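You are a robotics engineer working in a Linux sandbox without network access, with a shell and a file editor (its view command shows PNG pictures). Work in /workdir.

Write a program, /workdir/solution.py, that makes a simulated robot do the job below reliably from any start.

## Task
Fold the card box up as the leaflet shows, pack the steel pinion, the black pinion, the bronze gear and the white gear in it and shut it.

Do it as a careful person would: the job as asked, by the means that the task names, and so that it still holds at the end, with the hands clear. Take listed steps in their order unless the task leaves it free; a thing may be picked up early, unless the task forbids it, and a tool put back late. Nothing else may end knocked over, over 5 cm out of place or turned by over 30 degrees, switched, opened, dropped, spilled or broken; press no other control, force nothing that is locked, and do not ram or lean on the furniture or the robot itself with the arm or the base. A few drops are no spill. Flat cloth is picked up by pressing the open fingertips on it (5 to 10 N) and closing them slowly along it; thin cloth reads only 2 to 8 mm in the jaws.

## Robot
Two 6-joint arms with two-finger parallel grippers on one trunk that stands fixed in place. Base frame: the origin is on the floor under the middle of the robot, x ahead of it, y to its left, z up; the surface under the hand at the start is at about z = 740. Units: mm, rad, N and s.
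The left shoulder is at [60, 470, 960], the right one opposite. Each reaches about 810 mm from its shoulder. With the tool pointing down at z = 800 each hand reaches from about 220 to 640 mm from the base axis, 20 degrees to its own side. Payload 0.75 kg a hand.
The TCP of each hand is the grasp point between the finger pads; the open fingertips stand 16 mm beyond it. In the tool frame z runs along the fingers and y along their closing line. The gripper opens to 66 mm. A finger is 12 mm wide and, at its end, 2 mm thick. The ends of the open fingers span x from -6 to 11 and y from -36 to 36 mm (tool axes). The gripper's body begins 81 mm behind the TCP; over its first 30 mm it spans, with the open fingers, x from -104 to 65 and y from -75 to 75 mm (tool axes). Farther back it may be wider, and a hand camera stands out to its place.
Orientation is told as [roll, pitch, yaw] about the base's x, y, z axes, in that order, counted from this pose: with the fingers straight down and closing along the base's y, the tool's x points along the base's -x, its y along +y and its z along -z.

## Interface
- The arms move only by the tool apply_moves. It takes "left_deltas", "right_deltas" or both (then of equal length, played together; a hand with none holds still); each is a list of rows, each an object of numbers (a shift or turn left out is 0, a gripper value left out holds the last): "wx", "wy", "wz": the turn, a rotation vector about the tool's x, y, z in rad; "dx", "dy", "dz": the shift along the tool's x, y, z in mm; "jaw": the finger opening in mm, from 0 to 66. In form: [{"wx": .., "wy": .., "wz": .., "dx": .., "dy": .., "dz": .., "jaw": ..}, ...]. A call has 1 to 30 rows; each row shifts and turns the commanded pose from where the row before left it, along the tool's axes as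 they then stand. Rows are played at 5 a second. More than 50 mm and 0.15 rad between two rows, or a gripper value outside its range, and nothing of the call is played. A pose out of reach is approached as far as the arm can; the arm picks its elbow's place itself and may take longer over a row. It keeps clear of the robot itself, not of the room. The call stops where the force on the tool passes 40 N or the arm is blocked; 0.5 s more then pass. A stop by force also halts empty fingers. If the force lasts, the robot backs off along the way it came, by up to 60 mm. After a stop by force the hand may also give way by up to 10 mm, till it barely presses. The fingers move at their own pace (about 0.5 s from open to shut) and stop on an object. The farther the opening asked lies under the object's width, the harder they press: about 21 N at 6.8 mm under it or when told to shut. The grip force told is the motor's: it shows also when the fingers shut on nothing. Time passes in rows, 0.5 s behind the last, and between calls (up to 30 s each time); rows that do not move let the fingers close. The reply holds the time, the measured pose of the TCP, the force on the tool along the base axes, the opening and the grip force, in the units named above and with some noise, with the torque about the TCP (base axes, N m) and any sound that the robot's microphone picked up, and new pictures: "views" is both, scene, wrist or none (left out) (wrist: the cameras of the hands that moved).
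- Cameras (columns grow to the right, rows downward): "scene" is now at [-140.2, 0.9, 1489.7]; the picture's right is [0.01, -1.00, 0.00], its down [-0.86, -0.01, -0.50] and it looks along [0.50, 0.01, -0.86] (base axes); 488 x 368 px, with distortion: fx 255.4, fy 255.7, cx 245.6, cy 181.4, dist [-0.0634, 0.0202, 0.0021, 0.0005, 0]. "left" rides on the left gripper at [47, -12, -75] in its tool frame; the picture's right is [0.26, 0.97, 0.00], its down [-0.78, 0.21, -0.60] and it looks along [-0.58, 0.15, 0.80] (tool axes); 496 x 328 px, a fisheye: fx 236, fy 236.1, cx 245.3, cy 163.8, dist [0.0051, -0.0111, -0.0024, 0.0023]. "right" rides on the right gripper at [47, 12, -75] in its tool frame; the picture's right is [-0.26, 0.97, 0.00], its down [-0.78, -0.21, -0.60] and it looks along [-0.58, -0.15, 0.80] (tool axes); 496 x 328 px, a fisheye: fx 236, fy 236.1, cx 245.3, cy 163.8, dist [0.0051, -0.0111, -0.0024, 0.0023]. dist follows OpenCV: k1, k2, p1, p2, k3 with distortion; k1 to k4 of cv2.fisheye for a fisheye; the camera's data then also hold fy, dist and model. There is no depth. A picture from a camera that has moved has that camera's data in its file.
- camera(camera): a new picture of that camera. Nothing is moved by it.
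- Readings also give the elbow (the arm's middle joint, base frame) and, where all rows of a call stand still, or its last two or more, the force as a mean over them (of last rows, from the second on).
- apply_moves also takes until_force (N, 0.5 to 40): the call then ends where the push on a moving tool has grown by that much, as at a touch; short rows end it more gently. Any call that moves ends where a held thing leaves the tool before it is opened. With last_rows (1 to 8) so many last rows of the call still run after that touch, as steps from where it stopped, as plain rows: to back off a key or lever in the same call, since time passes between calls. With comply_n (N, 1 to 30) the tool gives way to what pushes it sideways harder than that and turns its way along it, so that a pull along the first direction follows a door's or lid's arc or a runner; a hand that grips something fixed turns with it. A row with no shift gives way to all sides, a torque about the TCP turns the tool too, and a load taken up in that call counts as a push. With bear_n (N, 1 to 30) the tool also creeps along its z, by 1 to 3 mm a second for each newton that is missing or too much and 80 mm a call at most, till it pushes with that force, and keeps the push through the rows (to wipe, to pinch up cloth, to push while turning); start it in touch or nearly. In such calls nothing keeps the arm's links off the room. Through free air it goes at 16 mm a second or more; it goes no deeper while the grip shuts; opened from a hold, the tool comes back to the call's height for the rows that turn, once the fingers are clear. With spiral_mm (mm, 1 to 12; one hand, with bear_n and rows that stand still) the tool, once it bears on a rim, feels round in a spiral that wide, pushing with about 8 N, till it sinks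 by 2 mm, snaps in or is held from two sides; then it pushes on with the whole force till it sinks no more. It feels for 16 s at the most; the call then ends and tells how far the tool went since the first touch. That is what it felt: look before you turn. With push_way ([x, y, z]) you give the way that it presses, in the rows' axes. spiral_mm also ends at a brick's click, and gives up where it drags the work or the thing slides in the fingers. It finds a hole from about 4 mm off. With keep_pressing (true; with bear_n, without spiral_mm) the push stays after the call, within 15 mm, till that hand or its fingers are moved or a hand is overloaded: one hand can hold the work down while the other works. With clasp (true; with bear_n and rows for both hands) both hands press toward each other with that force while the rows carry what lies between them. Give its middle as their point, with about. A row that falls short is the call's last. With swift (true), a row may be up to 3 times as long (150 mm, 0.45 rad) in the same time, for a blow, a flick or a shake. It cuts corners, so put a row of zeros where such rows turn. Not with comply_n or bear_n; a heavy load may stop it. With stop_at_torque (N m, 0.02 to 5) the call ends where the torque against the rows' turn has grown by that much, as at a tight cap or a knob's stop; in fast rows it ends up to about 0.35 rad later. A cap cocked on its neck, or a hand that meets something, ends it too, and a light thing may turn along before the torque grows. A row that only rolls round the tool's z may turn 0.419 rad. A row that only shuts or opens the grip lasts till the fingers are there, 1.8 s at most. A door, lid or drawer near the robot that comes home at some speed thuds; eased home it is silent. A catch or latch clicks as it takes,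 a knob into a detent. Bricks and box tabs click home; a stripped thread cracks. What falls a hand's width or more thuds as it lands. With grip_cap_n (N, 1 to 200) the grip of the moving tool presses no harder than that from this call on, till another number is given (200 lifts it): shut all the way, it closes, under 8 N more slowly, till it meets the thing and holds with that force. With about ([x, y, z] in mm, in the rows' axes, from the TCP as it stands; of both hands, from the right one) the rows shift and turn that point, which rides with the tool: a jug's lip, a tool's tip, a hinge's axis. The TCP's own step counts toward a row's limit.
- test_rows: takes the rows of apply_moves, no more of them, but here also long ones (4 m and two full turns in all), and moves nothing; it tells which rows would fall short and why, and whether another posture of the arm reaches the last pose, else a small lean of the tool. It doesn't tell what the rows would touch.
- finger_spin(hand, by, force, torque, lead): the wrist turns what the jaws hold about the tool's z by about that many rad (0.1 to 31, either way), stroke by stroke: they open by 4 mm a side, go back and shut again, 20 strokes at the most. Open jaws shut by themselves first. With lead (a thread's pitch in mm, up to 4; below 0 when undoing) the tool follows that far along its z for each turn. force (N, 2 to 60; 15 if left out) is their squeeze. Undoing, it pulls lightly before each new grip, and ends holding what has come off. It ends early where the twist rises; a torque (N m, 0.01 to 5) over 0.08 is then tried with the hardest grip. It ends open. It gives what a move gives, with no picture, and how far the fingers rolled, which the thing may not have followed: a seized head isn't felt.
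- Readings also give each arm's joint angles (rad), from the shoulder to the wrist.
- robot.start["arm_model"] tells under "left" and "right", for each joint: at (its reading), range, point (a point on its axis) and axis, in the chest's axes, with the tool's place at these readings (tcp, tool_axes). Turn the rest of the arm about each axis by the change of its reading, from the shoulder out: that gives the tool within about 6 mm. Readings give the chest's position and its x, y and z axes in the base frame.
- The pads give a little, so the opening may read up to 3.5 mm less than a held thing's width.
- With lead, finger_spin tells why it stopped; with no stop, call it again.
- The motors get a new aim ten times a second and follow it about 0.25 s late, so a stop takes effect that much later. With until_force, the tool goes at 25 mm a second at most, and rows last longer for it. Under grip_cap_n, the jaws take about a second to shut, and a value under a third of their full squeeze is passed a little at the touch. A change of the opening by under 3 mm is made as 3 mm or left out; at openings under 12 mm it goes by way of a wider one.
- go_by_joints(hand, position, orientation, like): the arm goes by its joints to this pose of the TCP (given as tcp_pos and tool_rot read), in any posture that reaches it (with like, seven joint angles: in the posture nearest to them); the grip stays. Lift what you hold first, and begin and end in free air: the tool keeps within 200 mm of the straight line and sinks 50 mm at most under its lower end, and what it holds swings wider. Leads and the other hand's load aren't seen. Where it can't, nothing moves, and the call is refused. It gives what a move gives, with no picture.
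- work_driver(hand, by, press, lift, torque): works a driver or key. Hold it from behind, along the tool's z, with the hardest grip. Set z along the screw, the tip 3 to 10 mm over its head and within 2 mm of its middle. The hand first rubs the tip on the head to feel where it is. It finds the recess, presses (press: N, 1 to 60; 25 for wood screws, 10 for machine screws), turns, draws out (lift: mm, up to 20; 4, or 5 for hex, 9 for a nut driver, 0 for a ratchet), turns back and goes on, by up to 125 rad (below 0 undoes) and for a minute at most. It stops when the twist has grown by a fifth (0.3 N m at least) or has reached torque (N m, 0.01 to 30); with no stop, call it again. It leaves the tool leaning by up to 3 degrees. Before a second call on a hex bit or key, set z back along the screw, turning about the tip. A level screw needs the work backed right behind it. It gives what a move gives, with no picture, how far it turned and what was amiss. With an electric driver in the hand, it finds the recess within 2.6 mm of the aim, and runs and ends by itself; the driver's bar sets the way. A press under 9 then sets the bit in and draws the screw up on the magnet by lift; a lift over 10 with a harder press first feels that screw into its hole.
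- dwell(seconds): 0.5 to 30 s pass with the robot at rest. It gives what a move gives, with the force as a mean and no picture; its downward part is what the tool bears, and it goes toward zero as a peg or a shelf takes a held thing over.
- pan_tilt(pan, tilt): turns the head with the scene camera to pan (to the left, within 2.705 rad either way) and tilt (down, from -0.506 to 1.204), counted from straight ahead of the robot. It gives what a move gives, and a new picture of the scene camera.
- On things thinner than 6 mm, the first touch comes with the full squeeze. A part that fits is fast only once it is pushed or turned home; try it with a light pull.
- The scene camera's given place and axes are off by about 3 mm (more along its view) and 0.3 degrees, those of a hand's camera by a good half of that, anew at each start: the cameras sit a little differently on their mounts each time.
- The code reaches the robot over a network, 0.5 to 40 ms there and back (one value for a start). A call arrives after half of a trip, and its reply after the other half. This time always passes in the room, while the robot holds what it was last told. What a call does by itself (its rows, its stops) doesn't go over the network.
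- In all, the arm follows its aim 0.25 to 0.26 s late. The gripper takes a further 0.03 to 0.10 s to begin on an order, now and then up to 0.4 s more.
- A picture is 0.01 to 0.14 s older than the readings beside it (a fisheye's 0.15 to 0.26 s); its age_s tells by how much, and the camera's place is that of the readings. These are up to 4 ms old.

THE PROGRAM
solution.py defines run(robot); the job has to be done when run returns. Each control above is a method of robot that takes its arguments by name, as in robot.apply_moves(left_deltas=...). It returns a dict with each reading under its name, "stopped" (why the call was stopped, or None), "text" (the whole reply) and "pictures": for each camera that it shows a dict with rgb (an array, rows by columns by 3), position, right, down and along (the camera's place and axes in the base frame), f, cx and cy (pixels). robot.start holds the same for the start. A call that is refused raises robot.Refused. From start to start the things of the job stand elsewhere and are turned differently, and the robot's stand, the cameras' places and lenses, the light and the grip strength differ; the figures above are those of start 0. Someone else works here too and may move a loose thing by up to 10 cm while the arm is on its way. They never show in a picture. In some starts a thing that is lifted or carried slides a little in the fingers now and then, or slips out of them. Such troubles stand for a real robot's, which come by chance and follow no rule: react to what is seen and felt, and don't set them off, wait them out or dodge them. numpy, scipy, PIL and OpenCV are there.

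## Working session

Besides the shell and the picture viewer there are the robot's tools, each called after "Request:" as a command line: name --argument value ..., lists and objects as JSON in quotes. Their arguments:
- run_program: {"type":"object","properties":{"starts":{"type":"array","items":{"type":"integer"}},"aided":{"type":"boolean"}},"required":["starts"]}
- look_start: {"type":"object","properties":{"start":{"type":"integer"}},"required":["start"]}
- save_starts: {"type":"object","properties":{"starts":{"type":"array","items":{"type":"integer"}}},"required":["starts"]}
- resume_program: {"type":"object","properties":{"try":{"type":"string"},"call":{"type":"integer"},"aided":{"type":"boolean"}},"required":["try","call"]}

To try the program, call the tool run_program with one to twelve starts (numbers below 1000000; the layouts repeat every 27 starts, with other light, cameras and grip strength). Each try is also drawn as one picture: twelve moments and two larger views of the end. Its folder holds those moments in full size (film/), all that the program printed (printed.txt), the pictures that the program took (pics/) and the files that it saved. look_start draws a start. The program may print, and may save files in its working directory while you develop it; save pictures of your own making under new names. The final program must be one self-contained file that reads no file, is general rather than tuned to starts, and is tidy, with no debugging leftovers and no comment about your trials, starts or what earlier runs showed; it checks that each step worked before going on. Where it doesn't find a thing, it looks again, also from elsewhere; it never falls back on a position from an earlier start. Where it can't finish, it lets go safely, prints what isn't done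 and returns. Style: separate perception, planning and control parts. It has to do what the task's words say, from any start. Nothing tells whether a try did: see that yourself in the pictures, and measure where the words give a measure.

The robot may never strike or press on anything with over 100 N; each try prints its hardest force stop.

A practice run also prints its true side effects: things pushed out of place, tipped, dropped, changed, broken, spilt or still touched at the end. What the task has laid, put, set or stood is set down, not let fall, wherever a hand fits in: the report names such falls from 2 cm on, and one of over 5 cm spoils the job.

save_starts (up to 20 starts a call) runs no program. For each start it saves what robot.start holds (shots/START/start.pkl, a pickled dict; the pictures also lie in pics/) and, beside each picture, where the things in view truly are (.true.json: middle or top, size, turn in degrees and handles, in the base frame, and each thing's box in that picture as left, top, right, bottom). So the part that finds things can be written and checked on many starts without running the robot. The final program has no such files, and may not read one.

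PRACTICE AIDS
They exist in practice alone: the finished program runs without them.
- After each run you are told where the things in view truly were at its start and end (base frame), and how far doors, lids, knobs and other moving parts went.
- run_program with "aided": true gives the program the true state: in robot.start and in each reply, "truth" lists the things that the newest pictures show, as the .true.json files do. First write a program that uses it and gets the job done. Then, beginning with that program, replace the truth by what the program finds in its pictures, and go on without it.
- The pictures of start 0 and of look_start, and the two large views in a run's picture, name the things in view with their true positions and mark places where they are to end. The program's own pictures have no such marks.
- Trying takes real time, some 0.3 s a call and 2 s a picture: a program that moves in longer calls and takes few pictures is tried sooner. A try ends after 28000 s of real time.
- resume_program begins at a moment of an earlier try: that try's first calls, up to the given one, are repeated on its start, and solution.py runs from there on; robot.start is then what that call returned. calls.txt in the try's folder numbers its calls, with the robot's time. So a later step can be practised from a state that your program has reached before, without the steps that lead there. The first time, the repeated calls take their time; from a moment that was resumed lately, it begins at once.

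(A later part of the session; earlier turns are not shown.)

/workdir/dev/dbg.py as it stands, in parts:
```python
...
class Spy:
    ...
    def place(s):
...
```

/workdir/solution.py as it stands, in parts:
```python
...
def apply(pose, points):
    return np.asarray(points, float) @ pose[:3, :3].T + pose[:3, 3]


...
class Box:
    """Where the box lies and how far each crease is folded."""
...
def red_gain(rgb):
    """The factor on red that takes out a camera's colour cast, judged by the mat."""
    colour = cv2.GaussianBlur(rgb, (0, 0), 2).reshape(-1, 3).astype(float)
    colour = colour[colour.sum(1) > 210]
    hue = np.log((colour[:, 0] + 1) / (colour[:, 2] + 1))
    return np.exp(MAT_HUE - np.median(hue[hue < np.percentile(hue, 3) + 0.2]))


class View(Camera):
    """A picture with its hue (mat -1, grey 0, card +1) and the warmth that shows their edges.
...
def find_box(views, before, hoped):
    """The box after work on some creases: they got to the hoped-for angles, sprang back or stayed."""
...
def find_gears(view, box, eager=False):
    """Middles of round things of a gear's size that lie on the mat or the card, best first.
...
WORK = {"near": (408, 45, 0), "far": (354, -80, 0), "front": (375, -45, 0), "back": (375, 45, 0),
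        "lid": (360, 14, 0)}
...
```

View /workdir/tmp/m1.png

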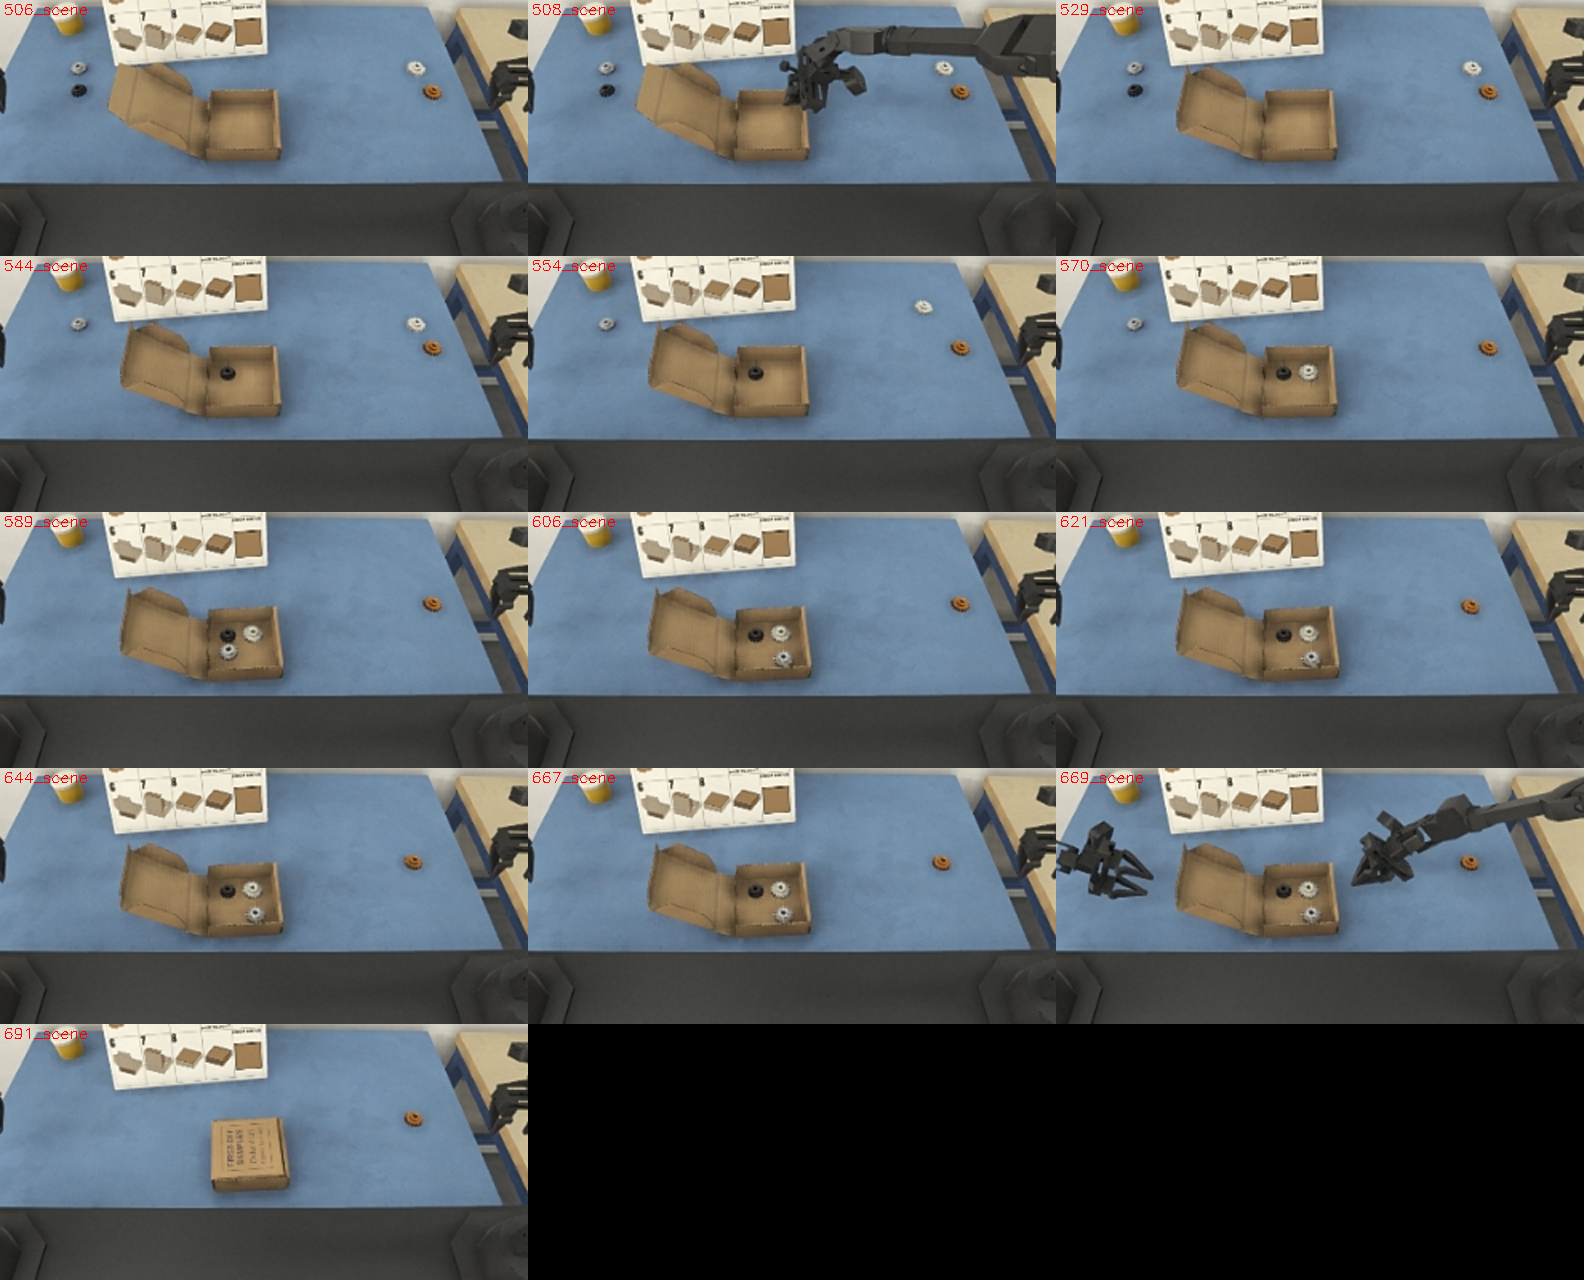

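View /workdir/tmp/m2.png

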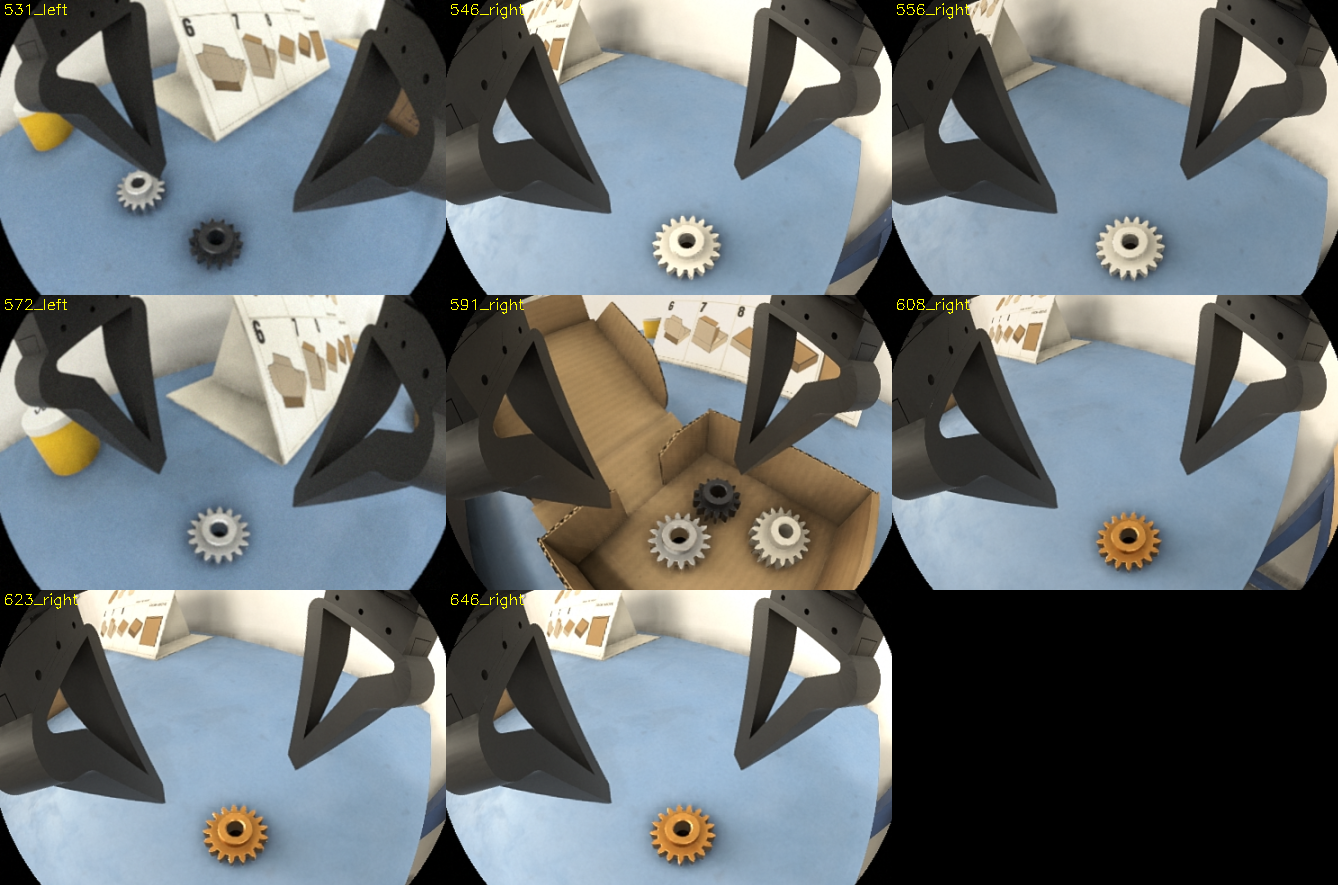

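```bash
cd /workdir && cat src/d_plan.py; cat dev/full.py; cat tmp/gears.py
```

```text
# ----------------------------------------------------------------------------
# Planning: where the hands, the box and the gears go
# ----------------------------------------------------------------------------
SIDES = {"near": -1, "far": 1}
ENDS = {"front": -1, "back": 1}
# Places of the box at which both arms can work on a panel, clear of the robot's base plate.
WORK = {"near": (408, 45, 0), "far": (354, -80, 0), "front": (375, -45, 0), "back": (375, 45, 0),
        "lid": (360, 14, 0)}
# Per side wall: attitude of the prying hand (a low corner of its fingertip leads), holder's lean.
PRYING = {"near": (attitude(105, 8, 15), 33), "far": (attitude(78, -12, 21), 28)}
SWEPT = {"near": 152, "far": 148}  # how far the fingertip has to go for a side to stay upright
# Rolling the inner wall over: front wall's angle, bend beyond it, fingertip's distance from the
# crease, lean, force and drag. Then drawing it in while its tabs scrape: y, lean, force and lift.
ROLL = ((70, 28, 20, 22, 3), (88, 32, 18, 24, 5), (90, 48, 17, 26, 8), (90, 62, 17, 26, 10),
        (88, 76, 17, 26, 11), (86, 90, 17, 24, 11), (85, 104, 19, 22, 10), (86, 118, 23, 20, 9, 2),
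        (88, 132, 28, 16, 7, 3), (90, 142, 32, 16, 5, 3), (90, 144, 38, 16, 4, 2), (90, 144, 48, 10, 3, 2))
PULL = ((-54, 8, 5, 2), (-61, 6, 9, 3), (-65, 4, 14, 4), (-68, 2, 18, 4), (-70, 0, 22, 4),
        (-72, -2, 25, 3), (-72, -3.5, 25, 0), (-72, -4.5, 12, 0), (-68, -5, 0, 0))
SLOTS = {"left": vec((32, 33), (-32, 33), (-32, -24), (32, -24)),
         "right": vec((32, -24), (-32, -24), (-32, 33), (32, 33))}
GEAR_COUNT = 4
DISC = 11.0  # how thick a gear is beside its hub
REACH = 580.0  # from the shoulder to the wrist
PACK_LEAN = 12
LOW = 26.0  # gears are carried this high, just clear of the others


def at(box, point, rotation, finger=None, jaw=None, push=None):
    """A step with the fingertips' middle, or the tip on the side `finger`, at a point of the
    box frame."""
    across = 0.0 if finger is None else np.sign(rotation[:, 1] @ finger) * jaw / 2
    force = None if push is None else box.pose[:3, :3] @ np.asarray(push, float)
    return Step(box.pose @ tip_pose(point, rotation, across), jaw, force)


def on(box, angles, panel, point):
    """Where a point of the flat blank is in the box frame with the creases at these angles."""
    return apply(box.folded(angles).panel_frames()[panel], point)


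def axes(closing, fingers):
    return np.array([np.cross(closing, fingers), closing, fingers]).T


def between(a, b, degrees):
    return a * np.cos(np.radians(degrees)) + b * np.sin(np.radians(degrees))


def swung(out, degrees):
    """Direction of a panel that lay along `out` and is raised, and the way that it moves."""
    return between(out, EZ, degrees), between(EZ, -out, degrees)


def leaning(hand, lean, lean_x=0.0):
    """Fingers closing along x and pointing away from the hand's own side, its bulk outward."""
    s = side_of(hand)
    return attitude(90 * s, lean_x, -lean * s)


def stretch(hand, pose):
    return np.linalg.norm(apply(pose, -200 * EZ) - shoulder(hand))


def home(hand):
    """Out of the head camera's sight of the work."""
    return tip_pose((300, 520 * side_of(hand), TABLE + 170), attitude(0))


def drawn_in(hand, pose, reach):
    """The pose, moved toward the shoulder as far as the arm's reach demands."""
    pose = pose.copy()
    while stretch(hand, pose) > reach:
        pose[:2, 3] += 5 * unit((shoulder(hand) - pose[:3, 3])[:2] * (0.3, 1))
    return pose


def way_home(hand, pose, box):
    """Up and out along the fingers, then over all the card that stands on the hand's side."""
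    card = placed(box, ...)[0]
    tip = apply(pose, TIP * EZ)
    top = max([TABLE + 75, *card[(card[:, 1] - tip[1]) * side_of(hand) > -30, 2]])
    out = frame(position=np.clip(top + 30 - tip[2], 0, 90) * unit(EZ - pose[:3, 2])) @ pose
    over, end = out.copy(), home(hand)
    over[2, 3] = max(out[2, 3], top + 45)
    end[2, 3] = max(end[2, 3], over[2, 3])
    return [drawn_in(hand, out, REACH + 12), drawn_in(hand, over, REACH + 12), Step(end, OPEN), home(hand)]


def viewpoint(hand, target, rotation, far):
    """A pose within reach from which the hand's camera looks at a target from so far away."""
    s = side_of(hand)
    camera, sight = vec(47, -12 * s, -75), unit((-0.58, 0.15 * s, 0.8))
    return drawn_in(hand, frame(rotation, target - rotation @ (camera + far * sight)), REACH - 20)


def survey_poses(hand, box):
    """Views of the blank with the wrist turned every way, which show up the arm's flaws."""
    s = side_of(hand)
    middle = np.maximum(apply(box.pose, (0, 60, 0)), (340, -np.inf, 0))
    views = ((0, -20, 0, 280, 20), (0, -20, 30, 240, 80), (90, 5, -15, 260, 20), (130, 10, -5, 260, -20),
             (90, -15, 15, 300, 80), (0, 10, 10, 290, 20), (-45, -10, 15, 240, 20), (-90, 0, 26, 230, 20),
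             (-70, -15, 5, 270, -10), (0, -10, 40, 250, 20))
    return [viewpoint(hand, middle + s * aside * EY, attitude(-s * heading, lean_x, -s * lean_y), far)
            for heading, lean_x, lean_y, far, aside in views]


def search_pose(box, hand):
    """From here the hand's camera sees into the tray and behind it, where the head cannot."""
    s = side_of(hand)
    return tip_pose(apply(box.pose, (130, 40 + 280 * s, 250)), attitude(-90 * s, 0, -15 * s))


def drag_pose(box, hand, spot, height):
    return tip_pose(apply(box.pose, (*spot, height)), leaning(hand, 15, -10))


def drag_spots(start, end):
    """A spot on the flat card for each hand that it can reach all the way."""
    def merit(hand, spot):
        poses = [drag_pose(box, hand, spot, 0) for box in (start, end)]
        room = min(min(pose[0, 3] - 245, REACH - stretch(hand, pose)) for pose in poses)
        return min(room, 15) - 0.05 * abs(spot[0]) + 0.02 * abs(spot[1])

    walled = max(start.angles["near side"], start.angles["far side"]) > 20
    rows = {"left": (150, 175, 200), "right": (-135,) if walled else (-30, -60, -110)}
    return {hand: max(((x, y) for x in range(-60, 61, 15) for y in rows[hand]),
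                      key=lambda spot: merit(hand, spot)) for hand in HANDS}


def swept_area(box):
    """All that the card covers on its way to and between the work places."""
    places = [box.place + share * (WORK["near"] - box.place) for share in np.linspace(0, 1, 8)]
    for a, b in (("near", "far"), ("far", "front"), ("front", "back"), ("back", "lid")):
        places += list(np.linspace(WORK[a], WORK[b], 5))
    return cKDTree(np.vstack([apply(Box(place).pose, BORDER)[:, :2] for place in places]))


def gear_attitude(hand, point, lean):
    """Fingers leaning away from the shoulder, toward a point."""
    way = unit(point - shoulder(hand)[:2])
    return attitude(np.degrees(np.arctan2(way[1], way[0])), *(lean * way))


def lean_of(rotation):
    return np.degrees(np.arccos(-rotation[2, 2]))


def gear_pose(point, height, rotation):
    """The fingertips' lowest edge so high over a point of the table."""
    lowest = min(1, lean_of(rotation) / 20) * TIP_X * rotation[:, 0]
    return tip_pose(vec(*point, TABLE + height) - lowest, rotation)


def reaches(hand, point, rotation, spare=10):
    """Whether a hand gets to a gear, and above it, with neither elbow nor wrist straight."""
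    poses = [gear_pose(point, height, rotation) for height in (DISC, 85)]
    limit = REACH - spare + max(0, lean_of(rotation) - 30)
    return all(stretch(hand, pose) < limit and inverse(hand, pose)[4] > 0.2 for pose in poses)


def picking_attitude(hand, gear):
    """The least lean at which a hand reaches a gear."""
    for lean in range(PACK_LEAN, 51, 2):
        if reaches(hand, gear, gear_attitude(hand, gear, lean)):
            return gear_attitude(hand, gear, lean)
    raise Failure("a gear is out of reach")


def gear_hand(point):
    return "left" if point[1] > 0 else "right"


def parking_spot(hand, gear, rotation, spots, room, area):
    """Of the bare spots that the card never comes to, a roomy one near the hand's far corner."""
    x, y = (spots * (1, side_of(hand))).T
    usable = (x < 582) & (y > 300) & (y < 522) & (area.query(spots)[0] > 52)
    cost = np.hypot(x - 560, y - 460) + 4 * np.maximum(0, 62 - room)
    for spot in spots[usable][np.argsort(cost[usable])]:
        if all(reaches(hand, point, rotation) for point in np.linspace(spot, gear, 7)[:-1]):
            return spot
    raise Failure("no room to set a gear aside")


def free_slot(slots, taken):
    """The first slot that has room for a gear, or else the roomiest."""
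    return max(slots, key=lambda slot: min([50, *(np.linalg.norm(slot - other) for other in taken)]))


def packing_way(box, hand, gear, slot):
    """(point, height) from a gear to its slot: low over the table, round the lid, over a wall."""
    lane = [(185, 250), (178, 110), (135, 35)] if hand == "left" else [(slot[0], -128)]
    *lane, spot = (apply(box.pose, (*point, 0))[:2] for point in (*lane, slot))
    way = [gear] + [point for point in lane[:-1] if point[1] < gear[1]] + lane[-1:]
    return [(point, LOW) for point in way] + [(way[-1], 68), (spot, 68)]


def ear_grip(box, side, end, angle, jaw, high=30, force=0.0):
    """The fingers across an ear from above, with the ear folded to this angle."""
    out, away = SIDES[side] * EX, ENDS[end] * EY
    up, inward = swung(out, np.interp(angle, (0, 45), (box.angles[f"{side} side"], 90)))
    fingers = between(-up, between(away, inward, max(angle, 10)), 8 if side == "near" else 5)
    closing = SIDES[side] * np.cross(between(away, inward, max(angle, 10)), up)
    point = 81.5 * out + 78.2 * away + 1.5 * EZ + high * up + 45 * between(away, inward, angle)
    return at(box, point, axes(closing, fingers), jaw=jaw, push=force * between(away, inward, angle + 90))


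def rolled(box, front, bend):
    """The inner wall's frame when it is bent by `bend` from the front wall."""
    rim = min(90, 0.58 * bend)
    return box.folded({"front": front, "rim": rim, "inner": bend - rim}).panel_frames()["inner"]


def roll_finger(box, front, bend, radius, lean, force, drag=0.0, back=0.0):
    """The leading fingertip on the inner wall, so far from its crease."""
    wall = rolled(box, front, bend)
    return at(box, apply(wall, (0, -141.4 - radius, -back)), attitude(0, -5, lean), EY, OPEN,
              force * wall[:3, 2] - drag * wall[:3, 1])


def over_rim(box, bend):
    """One finger keeps the front wall upright while the other rests on the inner wall."""
    return astride(box, apply(rolled(box, 90, bend), (0, -163.4, 0)), vec(0, -84, 30))


def lid_carry(box, back, lid):
    """The lower finger under the flap, with the back wall and the lid at these angles."""
    rotation = attitude(0, -10, -np.interp(back + lid, (55, 110), (35, 25)))
    inward = rotation[:, 2] if back + lid < 60 else -swung(EY, back + lid)[0]
    edge = on(box, {"back": back, "lid": lid}, "flap", (0, 330, 0))
    return at(box, edge + 32 * inward, rotation, EY, np.interp(back, (40, 70), (OPEN, 28)))


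def wing_grip(box, side, angle, jaw, along=115):
    """The fingers across a wing from the flap's end. They fold it to this angle and keep the
    lid steep enough for the wrist."""
    steeper = np.interp(angle, (30, 120), (0, max(0, 48 - box.angles["back"] - box.angles["lid"])))
    lid = box.folded({"back": box.angles["back"] + steeper}).panel_frames()["lid"]
    wing, normal = (lid[:3, :3] @ way for way in swung(SIDES[side] * EX, angle))
    lean = np.interp(angle, (60, 135), (8, 33 if side == "near" else 22))
    point = apply(lid, (77 * SIDES[side], 134.6 + along, CARD / 2)) + 33 * wing
    return at(box, point, axes(-normal, -between(lid[:3, 1], wing, lean)), jaw=jaw)


def flap_grip(box, angle, jaw, out=24):
    """The fingers across the flap, which they fold to this angle while they draw the lid back."""
    give = np.interp(angle, (40, 110), (0, 1))
    angles = {"flap": angle, "back": box.angles["back"] - 9 * give, "lid": box.angles["lid"] - 7 * give}
    flap = box.folded(angles).panel_frames()["flap"]
    fingers = -between(flap[:3, 1], -flap[:3, 0], np.interp(angle, (20, 110), (0, 25)))
    return at(box, apply(flap, (0, 287.4 + out, CARD / 2)), axes(-flap[:3, 2], fingers), jaw=jaw)


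def behind_lid(box, back, lid, up, gap=0.0):
    """The upper finger on the lid's outer face, so far up from its hinge."""
    point = on(box, {"back": back, "lid": lid}, "lid", (0, 134.6 + up, -gap))
    return at(box, point, attitude(0, -5, -60), -EY, 56, FREE)


def behind_wall(box, back, gap=0.0):
    """The shut fingers at the top of the back wall's outer face, or so far behind it and higher."""
    point = on(box, {"back": back}, "back", (0, 132, 0)) + gap * vec(0, 1, 0.5)
    return at(box, point, attitude(0, -5, -np.interp(back, (30, 42), (48, 57))), -EY, 0, FREE)


def astride(box, inner, outer, push=FREE):
    """One fingertip at each of two points in the box's middle plane, `inner` nearer its middle."""
    line = inner - outer
    lean = np.degrees(np.arctan(line[2] / line[1]))
    return at(box, inner, attitude(0, -5, lean), line, min(OPEN, np.linalg.norm(line)), push)


def over_hinge(box, lid):
    """One finger keeps the back wall upright while the other bends the lid down."""
    angles = {"back": 90, "lid": lid}
    return astride(box, on(box, angles, "lid", (0, 179.6, 0)),
                   on(box, angles, "back", (0, 121.5, 0)), -8 * EY)


def over_flap(box, lid, flap, gap=0.0, push=FREE):
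    """One finger holds the lid down while the other bends the flap in."""
    angles = {"back": 90, "lid": lid, "flap": flap}
    return astride(box, on(box, angles, "lid", (0, 250.6, -gap)),
                   on(box, angles, "flap", (0, 315.4, -gap)), push)


def on_lid(box, lid, lean=4):
    """One finger on the lid, the other clear of the front wall."""
    point = on(box, {"back": 90, "lid": lid}, "lid", (0, 250.6, 0))
    return at(box, point, attitude(0, -5, lean), EY, 62, FREE)

import sys,glob,pickle,numpy as np
for r in sorted(sum([glob.glob('/workdir/runs/'+a) for a in sys.argv[1:]],[])):
    st=pickle.load(open(sorted(glob.glob(r+'/state_*.pkl'))[-1],'rb')); T=st['truth']; c=np.array(T['card box']['centre'])
    print(r.split('/')[-1],' '.join('%s(%d,%d,%d;%d)'%(g[:2],*(np.array(T[g]['centre'])-c),T[g].get('tilt',0)) for g in ('steel pinion','black pinion','bronze gear','white gear')))
```

```bash
cd /workdir && cat src/c_control.py; sed -n 1,224p src/a_geometry.py
```

```text
# ----------------------------------------------------------------------------
# Control
# ----------------------------------------------------------------------------
# How far a joint's aim must lead it: against friction (rad), and against the arm's weight
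# (rad for each m of the hand's lever).
FRICTION = vec(2.6, 19.0, 7.6, 2.0, 3.3, 2.8) / 1000
SAG = vec(0, 45, 14, 75, 25, 0) / 1000
STIFFNESS = vec(160, 300, 400, 85, 100, 80)  # N m per rad
HOLDING = 18.0  # a hand that stands and presses down this hard must not lose force to friction
OPEN = 66.0
FREE = np.zeros(3)


class Failure(Exception):
    """A try at a step went wrong."""


class Hopeless(Exception):
    """There is no use in trying again."""


class Step:
    """A point of a path: true tool pose, finger opening and the force to press with."""

    def __init__(self, pose=None, jaw=None, push=None):
        self.pose, self.jaw, self.push = pose, jaw, push


class Arm:
    """One arm: its readings, its calibration and the pose that it is commanded to."""

    def __init__(self, hand, reply):
        self.hand = hand
        self.flaws = np.zeros(len(FLAWS))
        self.jaw = OPEN
        self.read(reply)
        self.halt()

    def read(self, reply):
        self.q = inverse(self.hand, read_pose(reply, self.hand))
        self.opening = reply[self.hand + "_opening"]
        self.force = np.array(reply[self.hand + "_ft_force"])

    @property
    def pose(self):
        return forward(self.hand, self.q, self.flaws)

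    @property
    def target(self):
        return forward(self.hand, self.goal, self.flaws)

    def moved(self, shift):
        return frame(position=shift) @ self.target

    def joints_for(self, pose):
        ideal = pose
        for _ in range(3):
            q = inverse(self.hand, ideal) - self.flaws[:6]
            reached = forward(self.hand, q, self.flaws)
            ideal = pose @ np.linalg.inv(reached) @ forward(self.hand, q + self.flaws[:6])
        if q[2] < 0.27 or q[1] > 1.2 or not 0.1 < q[4] < 2.17 or max(abs(q[3]), abs(q[5])) > 3.02:
            raise Failure(f"the {self.hand} arm cannot reach {np.round(pose[:3, 3])}")
        return q

    def aim_for(self, q, push):
        """The command that brings the joints to q against their friction and presses there."""
        before, way = self.goal + self.strain(self.push), np.linalg.norm(q - self.goal)
        self.bias *= np.exp(-way / 0.7)
        self.goal, self.push = q, push
        after = q + self.strain(push)
        if way < 1e-4 and push[2] < -HOLDING:
            before = q + self.strain(FREE)
        share = np.minimum(1, np.abs(after - before) / 0.003)
        self.lead += (np.sign(after - before) * FRICTION - self.lead) * share
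        return forward(self.hand, after + self.lead + self.bias)

    def strain(self, push):
        """How far the joints give under the arm's weight and a push."""
        tip, hand = jacobian(self.hand, self.goal, (TIP * EZ, -110 * EZ)).transpose(1, 0, 2) / 1000
        return tip @ push / STIFFNESS + SAG * hand[:, 2]

    def row_to(self, aim, jaw):
        step = np.linalg.inv(self.aim) @ aim
        self.aim, self.jaw = aim, jaw
        values = [*step[:3, 3], *rotvec_of(step[:3, :3]), jaw]
        return dict(zip(("dx", "dy", "dz", "wx", "wy", "wz", "jaw"), map(float, values)))

    def settle(self):
        """Go on from where the tool has come to rest."""
        self.goal = self.q.copy()

    def resync(self):
        """Go on from where the tool is, with the command as it stands."""
        self.settle()
        self.bias = inverse(self.hand, self.aim) - self.q - self.lead - self.strain(self.push)

    def halt(self):
        """At the start and after a stop the robot commands about what holds the arm where it is."""
        self.settle()
        self.push, self.lead, self.bias = np.zeros(3), np.zeros(6), np.zeros(6)
        self.aim = forward(self.hand, self.q + 0.8 * self.strain(FREE))
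        self.anchored = False


class Rig:
    """Moves both arms along paths of true tool poses and takes pictures."""

    def __init__(self, robot):
        self.robot = robot
        self.reply = robot.start
        self.arms = {hand: Arm(hand, robot.start) for hand in HANDS}
        self.mounts = {name: np.eye(4) for name in CAMERAS}
        self.gains = {}
        self.clicks = 0

    def take(self, reply):
        self.reply = reply
        self.clicks += reply["text"].partition("heard:")[2].partition("\n")[0].count("click")
        for arm in self.arms.values():
            arm.read(reply)

    def play(self, paths, speed=150.0, rest=0, together=False):
        """Run {hand: [pose or Step, ...]} and so many rows at rest; fails if the arms are stopped.

        With `together` the hands reach each of their steps at the same time.
        """
        legs = {hand: self._legs(hand, path, speed) for hand, path in paths.items()}
        if together:
            counts = np.max([[leg[2] for leg in way] for way in legs.values()], 0)
            legs = {hand: [(a, b, n) for (a, b, _), n in zip(way, counts)] for hand, way in legs.items()}
        tracks = {hand: self._track(hand, way) for hand, way in legs.items()}
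        count = max(map(len, tracks.values())) + rest
        for track in tracks.values():
            track += track[-1:] * (count - len(track))
        rows = {hand: [] for hand in paths}
        for k in range(count):
            moves = {}
            for hand, track in tracks.items():
                arm, (q, jaw, push) = self.arms[hand], track[k]
                moves[hand] = (arm.aim, arm.aim_for(q, push), jaw)
            parts = int(np.max([np.divide(distance(a, b), (48, 0.145))
                                for a, b, _ in moves.values()])) + 1
            for hand, (a, b, jaw) in moves.items():
                rows[hand] += [self.arms[hand].row_to(blend(a, b, (i + 1) / parts), jaw)
                               for i in range(parts)]
            if max(map(len, rows.values())) > 26 or k == count - 1:
                self._send(rows)
                rows = {hand: [] for hand in paths}

    def _legs(self, hand, path, speed):
        """A path as (from, to, number of rows), with what its steps leave out filled in."""
        arm = self.arms[hand]
        legs, last = [], Step(arm.target, arm.jaw, arm.push)
        for step in path:
            step = step if isinstance(step, Step) else Step(step)
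            step = Step(last.pose if step.pose is None else step.pose,
                        last.jaw if step.jaw is None else step.jaw,
                        last.push if step.push is None else np.asarray(step.push, float))
            shift, swing = distance(last.pose, step.pose)
            size = max(shift, swing * 280, 2 * np.linalg.norm(step.push - last.push))
            legs.append((last, step, max(1, int(np.ceil(size * 5 / speed - 0.01)))))
            last = step
        return legs

    def _track(self, hand, legs):
        """Rows of (joints, jaw, push) along straight lines."""
        return [(self.arms[hand].joints_for(blend(a.pose, b.pose, share)),
                 a.jaw + share * (b.jaw - a.jaw), a.push + share * (b.push - a.push))
                for a, b, count in legs for share in np.arange(1, count + 1) / count]

    def _send(self, rows):
        self.take(self.robot.apply_moves(**{hand + "_deltas": r for hand, r in rows.items()}))
        if self.reply["stopped"] or "out of reach" in self.reply["text"]:
            for hand in HANDS if self.reply["stopped"] else rows:
                self.arms[hand].halt()
            raise Failure(self.reply["stopped"] or "a pose was out of reach")

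    def go(self, paths, speed=250.0, within=None):
        """Move through free air, then correct until the fingertips are within so many mm."""
        self.play(paths, speed, rest=1 if within else 0)
        goals = {hand: self.arms[hand].target for hand in paths}
        for _ in range(4 if within else 0):
            off = {}
            for hand, goal in goals.items():
                arm = self.arms[hand]
                if np.linalg.norm(apply(arm.pose, EZ * TIP) - apply(goal, EZ * TIP)) > within:
                    chance = 0.35 * (arm.goal - arm.q)  # this much of a miss will not repeat
                    arm.resync()
                    arm.bias -= chance
                    off[hand] = [goal]
            if not off:
                break
            self.play(off, speed, rest=1)

    def touch(self, paths, force=6.0):
        """End the paths just over a surface and settle the fingertips on it."""
        self.play({hand: path + [Step(push=-force * EZ)] for hand, path in paths.items()}, 60, rest=1)
        for hand in paths:
            self.arms[hand].settle()

    def wait(self, seconds, **pushes):
        """Keep still, with the commands in the middle of the joints' friction so that nothing creeps."""
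        rows = {}
        for hand, arm in self.arms.items():
            arm.lead, arm.push = np.zeros(6), pushes.get(hand, arm.push)
            rows[hand] = [arm.row_to(arm.aim_for(arm.goal, arm.push), arm.jaw)]
        self._send(rows)
        self.take(self.robot.dwell(seconds=seconds))

    def anchor(self, hand):
        """In free air, give the arm's command outright; rows only tell how it changes."""
        arm = self.arms[hand]
        if not arm.anchored:
            angles = Rotation.from_matrix(arm.aim[:3, :3] @ TOOL_DOWN.T).as_euler("xyz")
            self.take(self.robot.go_by_joints(hand=hand, position=arm.aim[:3, 3].tolist(),
                                              orientation=angles.tolist(),
                                              like=list(self.reply[hand + "_joint angles"])))
            arm.anchored = True

    def turn_head(self, pan, tilt):
        self.take(self.robot.pan_tilt(pan=pan, tilt=tilt))

    def calibrate(self, mounts, flaws):
        self.mounts = mounts
        for hand, arm in self.arms.items():
            arm.flaws = flaws[hand]

    def picture(self, name, path=None):
        """A view; a hand first goes along a path and comes to rest, as its pictures lag."""
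        if path:
            self.play({name: path}, 300, rest=3)
        data = self.robot.camera(camera=name)["pictures"][name]
        if name not in self.gains:
            self.gains[name] = red_gain(data["rgb"])
        view = View(data, self.gains[name], name, self.arms[name].q if name in HANDS else None)
        view.pose = view.pose_for(self.mounts, {hand: arm.flaws for hand, arm in self.arms.items()})
        return view
"""Fold a die-cut mailer box, pack four gears in it and shut it.

Parts: geometry (arm, camera and box models), perception, control, plan.
Units are mm and rad; crease angles and tool leans are given in degrees.
"""
from itertools import product

import cv2
import numpy as np
from scipy.ndimage import map_coordinates
from scipy.spatial import cKDTree
from scipy.spatial.transform import Rotation

# ----------------------------------------------------------------------------
# Geometry
# ----------------------------------------------------------------------------
HANDS = ("left", "right")
CAMERAS = ("scene", *HANDS)
TABLE = 740.0
CARD = 2.9
TIP, TIP_X = 16.0, 4.5
EX, EY, EZ = np.eye(3)
TOOL_DOWN = np.diag([-1.0, 1.0, -1.0])
FLANGE = np.array([[0.0, 0, 1], [0, 1, 0], [-1, 0, 0]])


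def vec(*values):
    return np.array(values, float)


def unit(v):
    v = np.asarray(v, float)
    return v / np.linalg.norm(v, axis=-1, keepdims=True)


def turn(rotvec):
    return cv2.Rodrigues(np.asarray(rotvec, float))[0]


def rotvec_of(matrix):
    return Rotation.from_matrix(matrix).as_rotvec()


def frame(rotation=np.eye(3), position=(0, 0, 0)):
    pose = np.eye(4)
    pose[:3, :3], pose[:3, 3] = rotation, position
    return pose


def apply(pose, points):
    return np.asarray(points, float) @ pose[:3, :3].T + pose[:3, 3]


def table_frame(x, y, yaw):
    return frame(turn(EZ * yaw), (x, y, TABLE))


def blend(a, b, share):
    swing = rotvec_of(a[:3, :3].T @ b[:3, :3])
    return frame(a[:3, :3] @ turn(swing * share), a[:3, 3] + share * (b[:3, 3] - a[:3, 3]))


def distance(a, b):
    """Shift and turn between two poses."""
    return (np.linalg.norm(a[:3, 3] - b[:3, 3]),
            np.linalg.norm(rotvec_of(a[:3, :3].T @ b[:3, :3])))


def side_of(hand):
    return 1.0 if hand == "left" else -1.0


def shoulder(hand):
    return vec(60, 470 * side_of(hand), 960)


def forward(hand, q, flaws=np.zeros(15)):
    """Tool pose for the six joint angles. An arm's flaws are the errors of its joint zeros (6),
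    its shoulder's place (3) and tilt (2) and its links' lengths and sideways set (4)."""
    sign = -side_of(hand)
    q = q + flaws[:6]
    upper, fore, wrist, aside = flaws[11:]
    r = turn((*flaws[9:11], 0)) @ turn(EZ * sign * q[0]) @ turn(EY * q[1])
    p = shoulder(hand) + flaws[6:9] + r @ vec(59.5, aside, 300 + upper)
    r = r @ turn(EY * (q[2] - np.pi / 2))
    p = p + (300 + fore) * r[:, 0]
    r = r @ turn(EX * sign * q[3]) @ turn(EY * q[4]) @ turn(EX * sign * q[5])
    return frame(r @ FLANGE, p + (200 + wrist) * r[:, 0])


def jacobian(hand, q, points):
    """How points of the tool (tool axes) move with each joint, in mm per rad."""
    here = apply(forward(hand, q), points)
    return np.array([apply(forward(hand, q + 1e-4 * e), points) - here for e in np.eye(6)]) / 1e-4


def inverse(hand, pose):
    """Joint angles (elbow up) for a tool pose; the arm is stretched if it is too far."""
    sign = -side_of(hand)
    wrist = pose[:3, 3] - 200 * pose[:3, 2] - shoulder(hand)
    azimuth, out = np.arctan2(wrist[1], wrist[0]), np.hypot(wrist[0], wrist[1])
    upper, span = np.hypot(59.5, 300), np.linalg.norm(wrist)
    bend = np.arccos(min(1.0, (upper ** 2 + span ** 2 - 300 ** 2) / (2 * upper * span)))
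    rise = np.arctan2(wrist[2], out) + bend
    fore = np.arctan2(wrist[2] - upper * np.sin(rise), out - upper * np.cos(rise))
    q1 = np.arctan2(300, 59.5) - rise
    m = (turn(EZ * azimuth) @ turn(-EY * fore)).T @ pose[:3, :3] @ FLANGE.T
    return vec(sign * azimuth, q1, np.pi / 2 - fore - q1, sign * np.arctan2(m[1, 0], -m[2, 0]),
               np.arccos(np.clip(m[0, 0], -1, 1)), sign * np.arctan2(m[0, 1], m[0, 2]))


def read_pose(reply, hand):
    rotation = Rotation.from_euler("xyz", reply[hand + "_tool_rot"]).as_matrix()
    return frame(rotation @ TOOL_DOWN, reply[hand + "_tcp_pos"])


def attitude(heading, lean_x=0.0, lean_y=0.0):
    """Tool axes: fingers down, the hand camera looking toward `heading` (0 is +x), then
    leant so that the fingers point toward +x by lean_x and toward +y by lean_y (degrees)."""
    lean = np.radians(vec(lean_y, -lean_x, 0))
    return turn(lean) @ turn(EZ * np.radians(heading)) @ TOOL_DOWN


def tip_pose(point, rotation, across=0.0):
    """Tool pose that puts the middle between the fingertips, or a place `across` it along
    the closing line, at a point."""
    return frame(rotation, np.asarray(point, float) - rotation @ vec(TIP_X, across, TIP))


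class Camera:
    """A picture with its lens model and its pose in the base frame."""

    def __init__(self, data):
        u, _, vt = np.linalg.svd(np.array([data["right"], data["down"], data["along"]], float).T)
        self.pose = frame(u @ vt, data["position"])
        self.focal = vec(data["f"], data.get("fy", data["f"]))
        self.centre = vec(data["cx"], data["cy"])
        self.dist = np.asarray(data.get("dist", np.zeros(5)), float)
        self.fisheye = data.get("model") == "fisheye"
        self.rgb = data["rgb"]

    def _distort(self, ab):
        k, r2 = self.dist, (ab ** 2).sum(-1, keepdims=True)
        a, b = ab[..., :1], ab[..., 1:]
        skew = np.concatenate([2 * k[2] * a * b + k[3] * (r2 + 2 * a * a),
                               k[2] * (r2 + 2 * b * b) + 2 * k[3] * a * b], -1)
        return ab * (1 + r2 * (k[0] + r2 * (k[1] + r2 * k[4]))) + skew

    def _stretch(self, angle):
        k, a2 = self.dist, angle ** 2
        return 1 + a2 * (k[0] + a2 * (k[1] + a2 * (k[2] + a2 * k[3])))

    def project(self, points, pose=None):
        pose = self.pose if pose is None else pose
        local = (np.asarray(points, float) - pose[:3, 3]) @ pose[:3, :3]
        if self.fisheye:
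            out = np.maximum(np.linalg.norm(local[..., :2], axis=-1, keepdims=True), 1e-9)
            angle = np.arctan2(out, local[..., 2:])
            flat = local[..., :2] / out * angle * self._stretch(np.minimum(angle, 1.5))
        else:
            flat = self._distort(np.clip(local[..., :2] / np.maximum(local[..., 2:], 1), -2, 2))
        return flat * self.focal + self.centre


def mirrored(half):
    return half + [(-x, y) for x, y in reversed(half)]


def blank_panels():
    """name: (parent, point on the crease, crease axis, outline) in the flat blank.

    The box frame lies on the table under the middle of the floor panel, with y toward the lid.
    """
    panels = {
        "floor": (None, None, None, mirrored([(81.5, 81.5), (81.5, -81.5)])),
        "front": ("floor", (0, -81.5), -EX, mirrored([(82.5, -81.5), (82.5, -134.7)])),
        "rim": ("front", (0, -134.7), -EX, mirrored([(78.7, -134.7), (78.7, -141.4)])),
        "inner": ("rim", (0, -141.4), -EX, mirrored(
            [(78.5, -141.4), (76.3, -193), (61, -193), (60, -196), (29, -196), (28, -193)])),
        "back": ("floor", (0, 81.5), EX, mirrored([(81.5, 134.6), (81.5, 81.5)])),
        "lid": ("back", (0, 134.6), EX, mirrored([(78, 287.4), (78, 134.6)])),
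        "flap": ("lid", (0, 287.4), EX, mirrored([(60.6, 331.5), (72.6, 287.4)])),
    }
    wing = [(77, 279.4), (122, 263.6), (122, 190), (117, 179), (111.7, 169), (105.5, 159.3),
            (99.5, 152), (92.6, 146), (85.7, 141.7), (77, 139.5)]
    ear = [(84.5, 78.2), (84.5, 138.2), (122.2, 138.2), (132.7, 119), (132.7, 78.2)]
    for name, s in (("far", 1), ("near", -1)):
        side = [(81.5 * s, 78.2), (134.7 * s, 78.2), (134.7 * s, -78.2), (81.5 * s, -78.2)]
        panels[name + " side"] = ("floor", (81.5 * s, 0), -s * EY, side)
        panels[name + " wing"] = ("lid", (77 * s, 0), -s * EY, [(s * x, y) for x, y in wing])
        for end, e in (("back", 1), ("front", -1)):
            panels[f"{name} {end} ear"] = (name + " side", (0, 78.2 * e), e * EX,
                                           [(s * x, e * y) for x, y in ear])
    return panels


PANELS = blank_panels()


class Box:
    """Where the box lies and how far each crease is folded."""

    def __init__(self, place, angles=None):
        self.place = np.array(place, float)
        self.angles = {name: 0.0 for name in PANELS if name != "floor"}
        self.angles.update(angles or {})

    @property
    def pose(self):
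        return table_frame(*self.place)

    def folded(self, angles):
        return Box(self.place, {**self.angles, **angles})

    def panel_frames(self):
        """For each panel, the map from the flat blank to the box frame."""
        frames = {"floor": np.eye(4)}
        for name, (parent, point, axis, _) in PANELS.items():
            if parent:
                pivot, r = vec(*point, CARD / 2), turn(axis * np.radians(self.angles[name]))
                frames[name] = frames[parent] @ frame(r, pivot - r @ pivot)
        return frames
```

```bash
cd /workdir && ls dev tmp/*.py | tr '\n' ' '; cat dev/base.py 2>/dev/null | head -120; cat build.py; cat tmp/ed.py
```

```text
tmp/c1.py tmp/col.py tmp/crop.py tmp/d1.py tmp/d2.py tmp/d3.py tmp/d4.py tmp/d5.py tmp/dry45.py tmp/ed.py tmp/fit1.py tmp/fit2.py tmp/fk.py tmp/fr.py tmp/fr2.py tmp/fr3.py tmp/g1.py tmp/g2.py tmp/g3.py tmp/g4.py tmp/g5.py tmp/g6.py tmp/gears.py tmp/geo.py tmp/hand.py tmp/p1.py tmp/p10.py tmp/p2.py tmp/p3.py tmp/p4.py tmp/p5.py tmp/p6.py tmp/p7.py tmp/p8.py tmp/p9.py tmp/q1.py tmp/q2.py tmp/q3.py tmp/r1.py tmp/r2.py tmp/r3.py tmp/r4.py tmp/r5.py tmp/r6.py tmp/r7.py tmp/r8.py tmp/t1.py tmp/t2.py tmp/t3.py tmp/t4.py tmp/t5.py tmp/tidy.py tmp/top.py tmp/w1.py  dev: base0.py d_plan_old.py dbg.py dbg_old.py design.py dry.py e1.py e10.py e11.py e12.py e13.py e2.py e20.py e3.py e4.py e5.py e6.py e7.py e8.py e9.py f1.py full.py inject.py inject2.py kin.py off.py once.py p1.py s1.py truth.py x1.py x2.py x3.py #!/usr/bin/env python3
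# build.py [exp.py [state.pkl ...]] : concatenates src (+ dev helpers and an experiment) into solution.py
import sys,glob,base64,pickle,os
s=''.join(open(f).read() for f in sorted(glob.glob('/workdir/src/*.py')))
if len(sys.argv)>1:
    s+='\n\n'+open('/workdir/dev/dbg.py').read()
    s+='\nSTATE=%r\n'%[os.path.abspath(f) for f in sys.argv[2:]]
    s+=open(sys.argv[1]).read()
compile(s,'solution.py','exec'); open('/workdir/solution.py','w').write(s)
def sub(f,pairs):
    s=open(f).read()
    for a,b in pairs:
        assert s.count(a)==1,(f,a,s.count(a))
        s=s.replace(a,b)
    open(f,'w').write(s)
```

```bash
cd /workdir && cat > tmp/off.py <<'E'
import sys,json,cv2,numpy as np,glob,os
sys.path.insert(0,'/workdir')
import importlib.util
def load(path='/workdir/solution.py'):
    sp=importlib.util.spec_from_file_location('S',path); S=importlib.util.module_from_spec(sp); sp.loader.exec_module(S); return S
def data(f):
    d=json.load(open(f[:-4]+'.json')); d['rgb']=cv2.imread(f)[...,::-1].copy(); return d
E
cat runs/075_start1016/pics/589_scene.json | head -c 900; echo
cat > tmp/o1.py <<'E'
from off import *
S=load()
P='/workdir/runs/075_start1016/pics/'
ang={'near side':90,'far side':90,'near front ear':88,'far front ear':88,'near back ear':86,'far back ear':86,'front':90,'rim':90,'inner':90,'back':40,'lid':8,'near wing':89,'far wing':89,'flap':61}
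box=S.Box(S.WORK['lid'],ang); g=None
for n in (529,544,554,570,589,606,621,644,667):
    d=data(P+'%03d_scene.png'%n)
    if g is None: g=S.red_gain(d['rgb'])
    v=S.View(d,g,'scene')
    box,agree=S.find_box([v],box,{'back':40,'lid':8,'flap':61} if n==529 else {})
    gs=S.find_gears(v,box)
    print(n,np.round(box.place[:2],1),round(np.degrees(box.place[2]),1),agree,[tuple(np.round(S.apply(np.linalg.inv(box.pose),(*x,740))[:2]).astype(int).tolist()) for x in gs])
E
cd tmp && python3 o1.py
```

```text
{"position": [-134.2, 0.1, 1496.5], "right": [0.0015, -1.0, 0.0], "down": [-0.8124, -0.0012, -0.5831], "along": [0.5831, 0.0008, -0.8124], "f": 234.9, "cx": 245.6, "cy": 181.4, "fy": 235.2, "dist": [-0.0634, 0.0202, 0.0021, 0.0005, 0], "model": "radial", "age_s": 0.038}
529 [361.3  17.8] 1.1 279 [(207, 446), (189, -474), (129, 427), (109, -496)]
544 [361.1  18.2] 1.1 282 [(207, 446), (190, -474), (109, -496), (39, 37)]
554 [361.2  18.3] 1.1 279 [(207, 445), (256, -434), (109, -496), (39, 36)]
570 [361.2  18.4] 1.1 279 [(39, -25), (207, 445), (109, -496), (39, 36)]
589 [343.2  16.4] 3.0 281 [(40, -25), (110, -499), (-6, 35), (32, 36)]
606 [343.3  16.4] 3.0 283 [(40, -25), (-31, -28), (110, -499), (41, 36)]
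621 [343.3  16.5] 3.0 280 [(40, -25), (-31, -28), (103, -449), (41, 36)]
644 [343.5  16.8] 3.1 288 [(40, -25), (-31, -28), (105, -446), (41, 36)]
667 [343.6  17.1] 3.0 287 [(40, -25), (-31, -29), (102, -446), (41, 35)]
```

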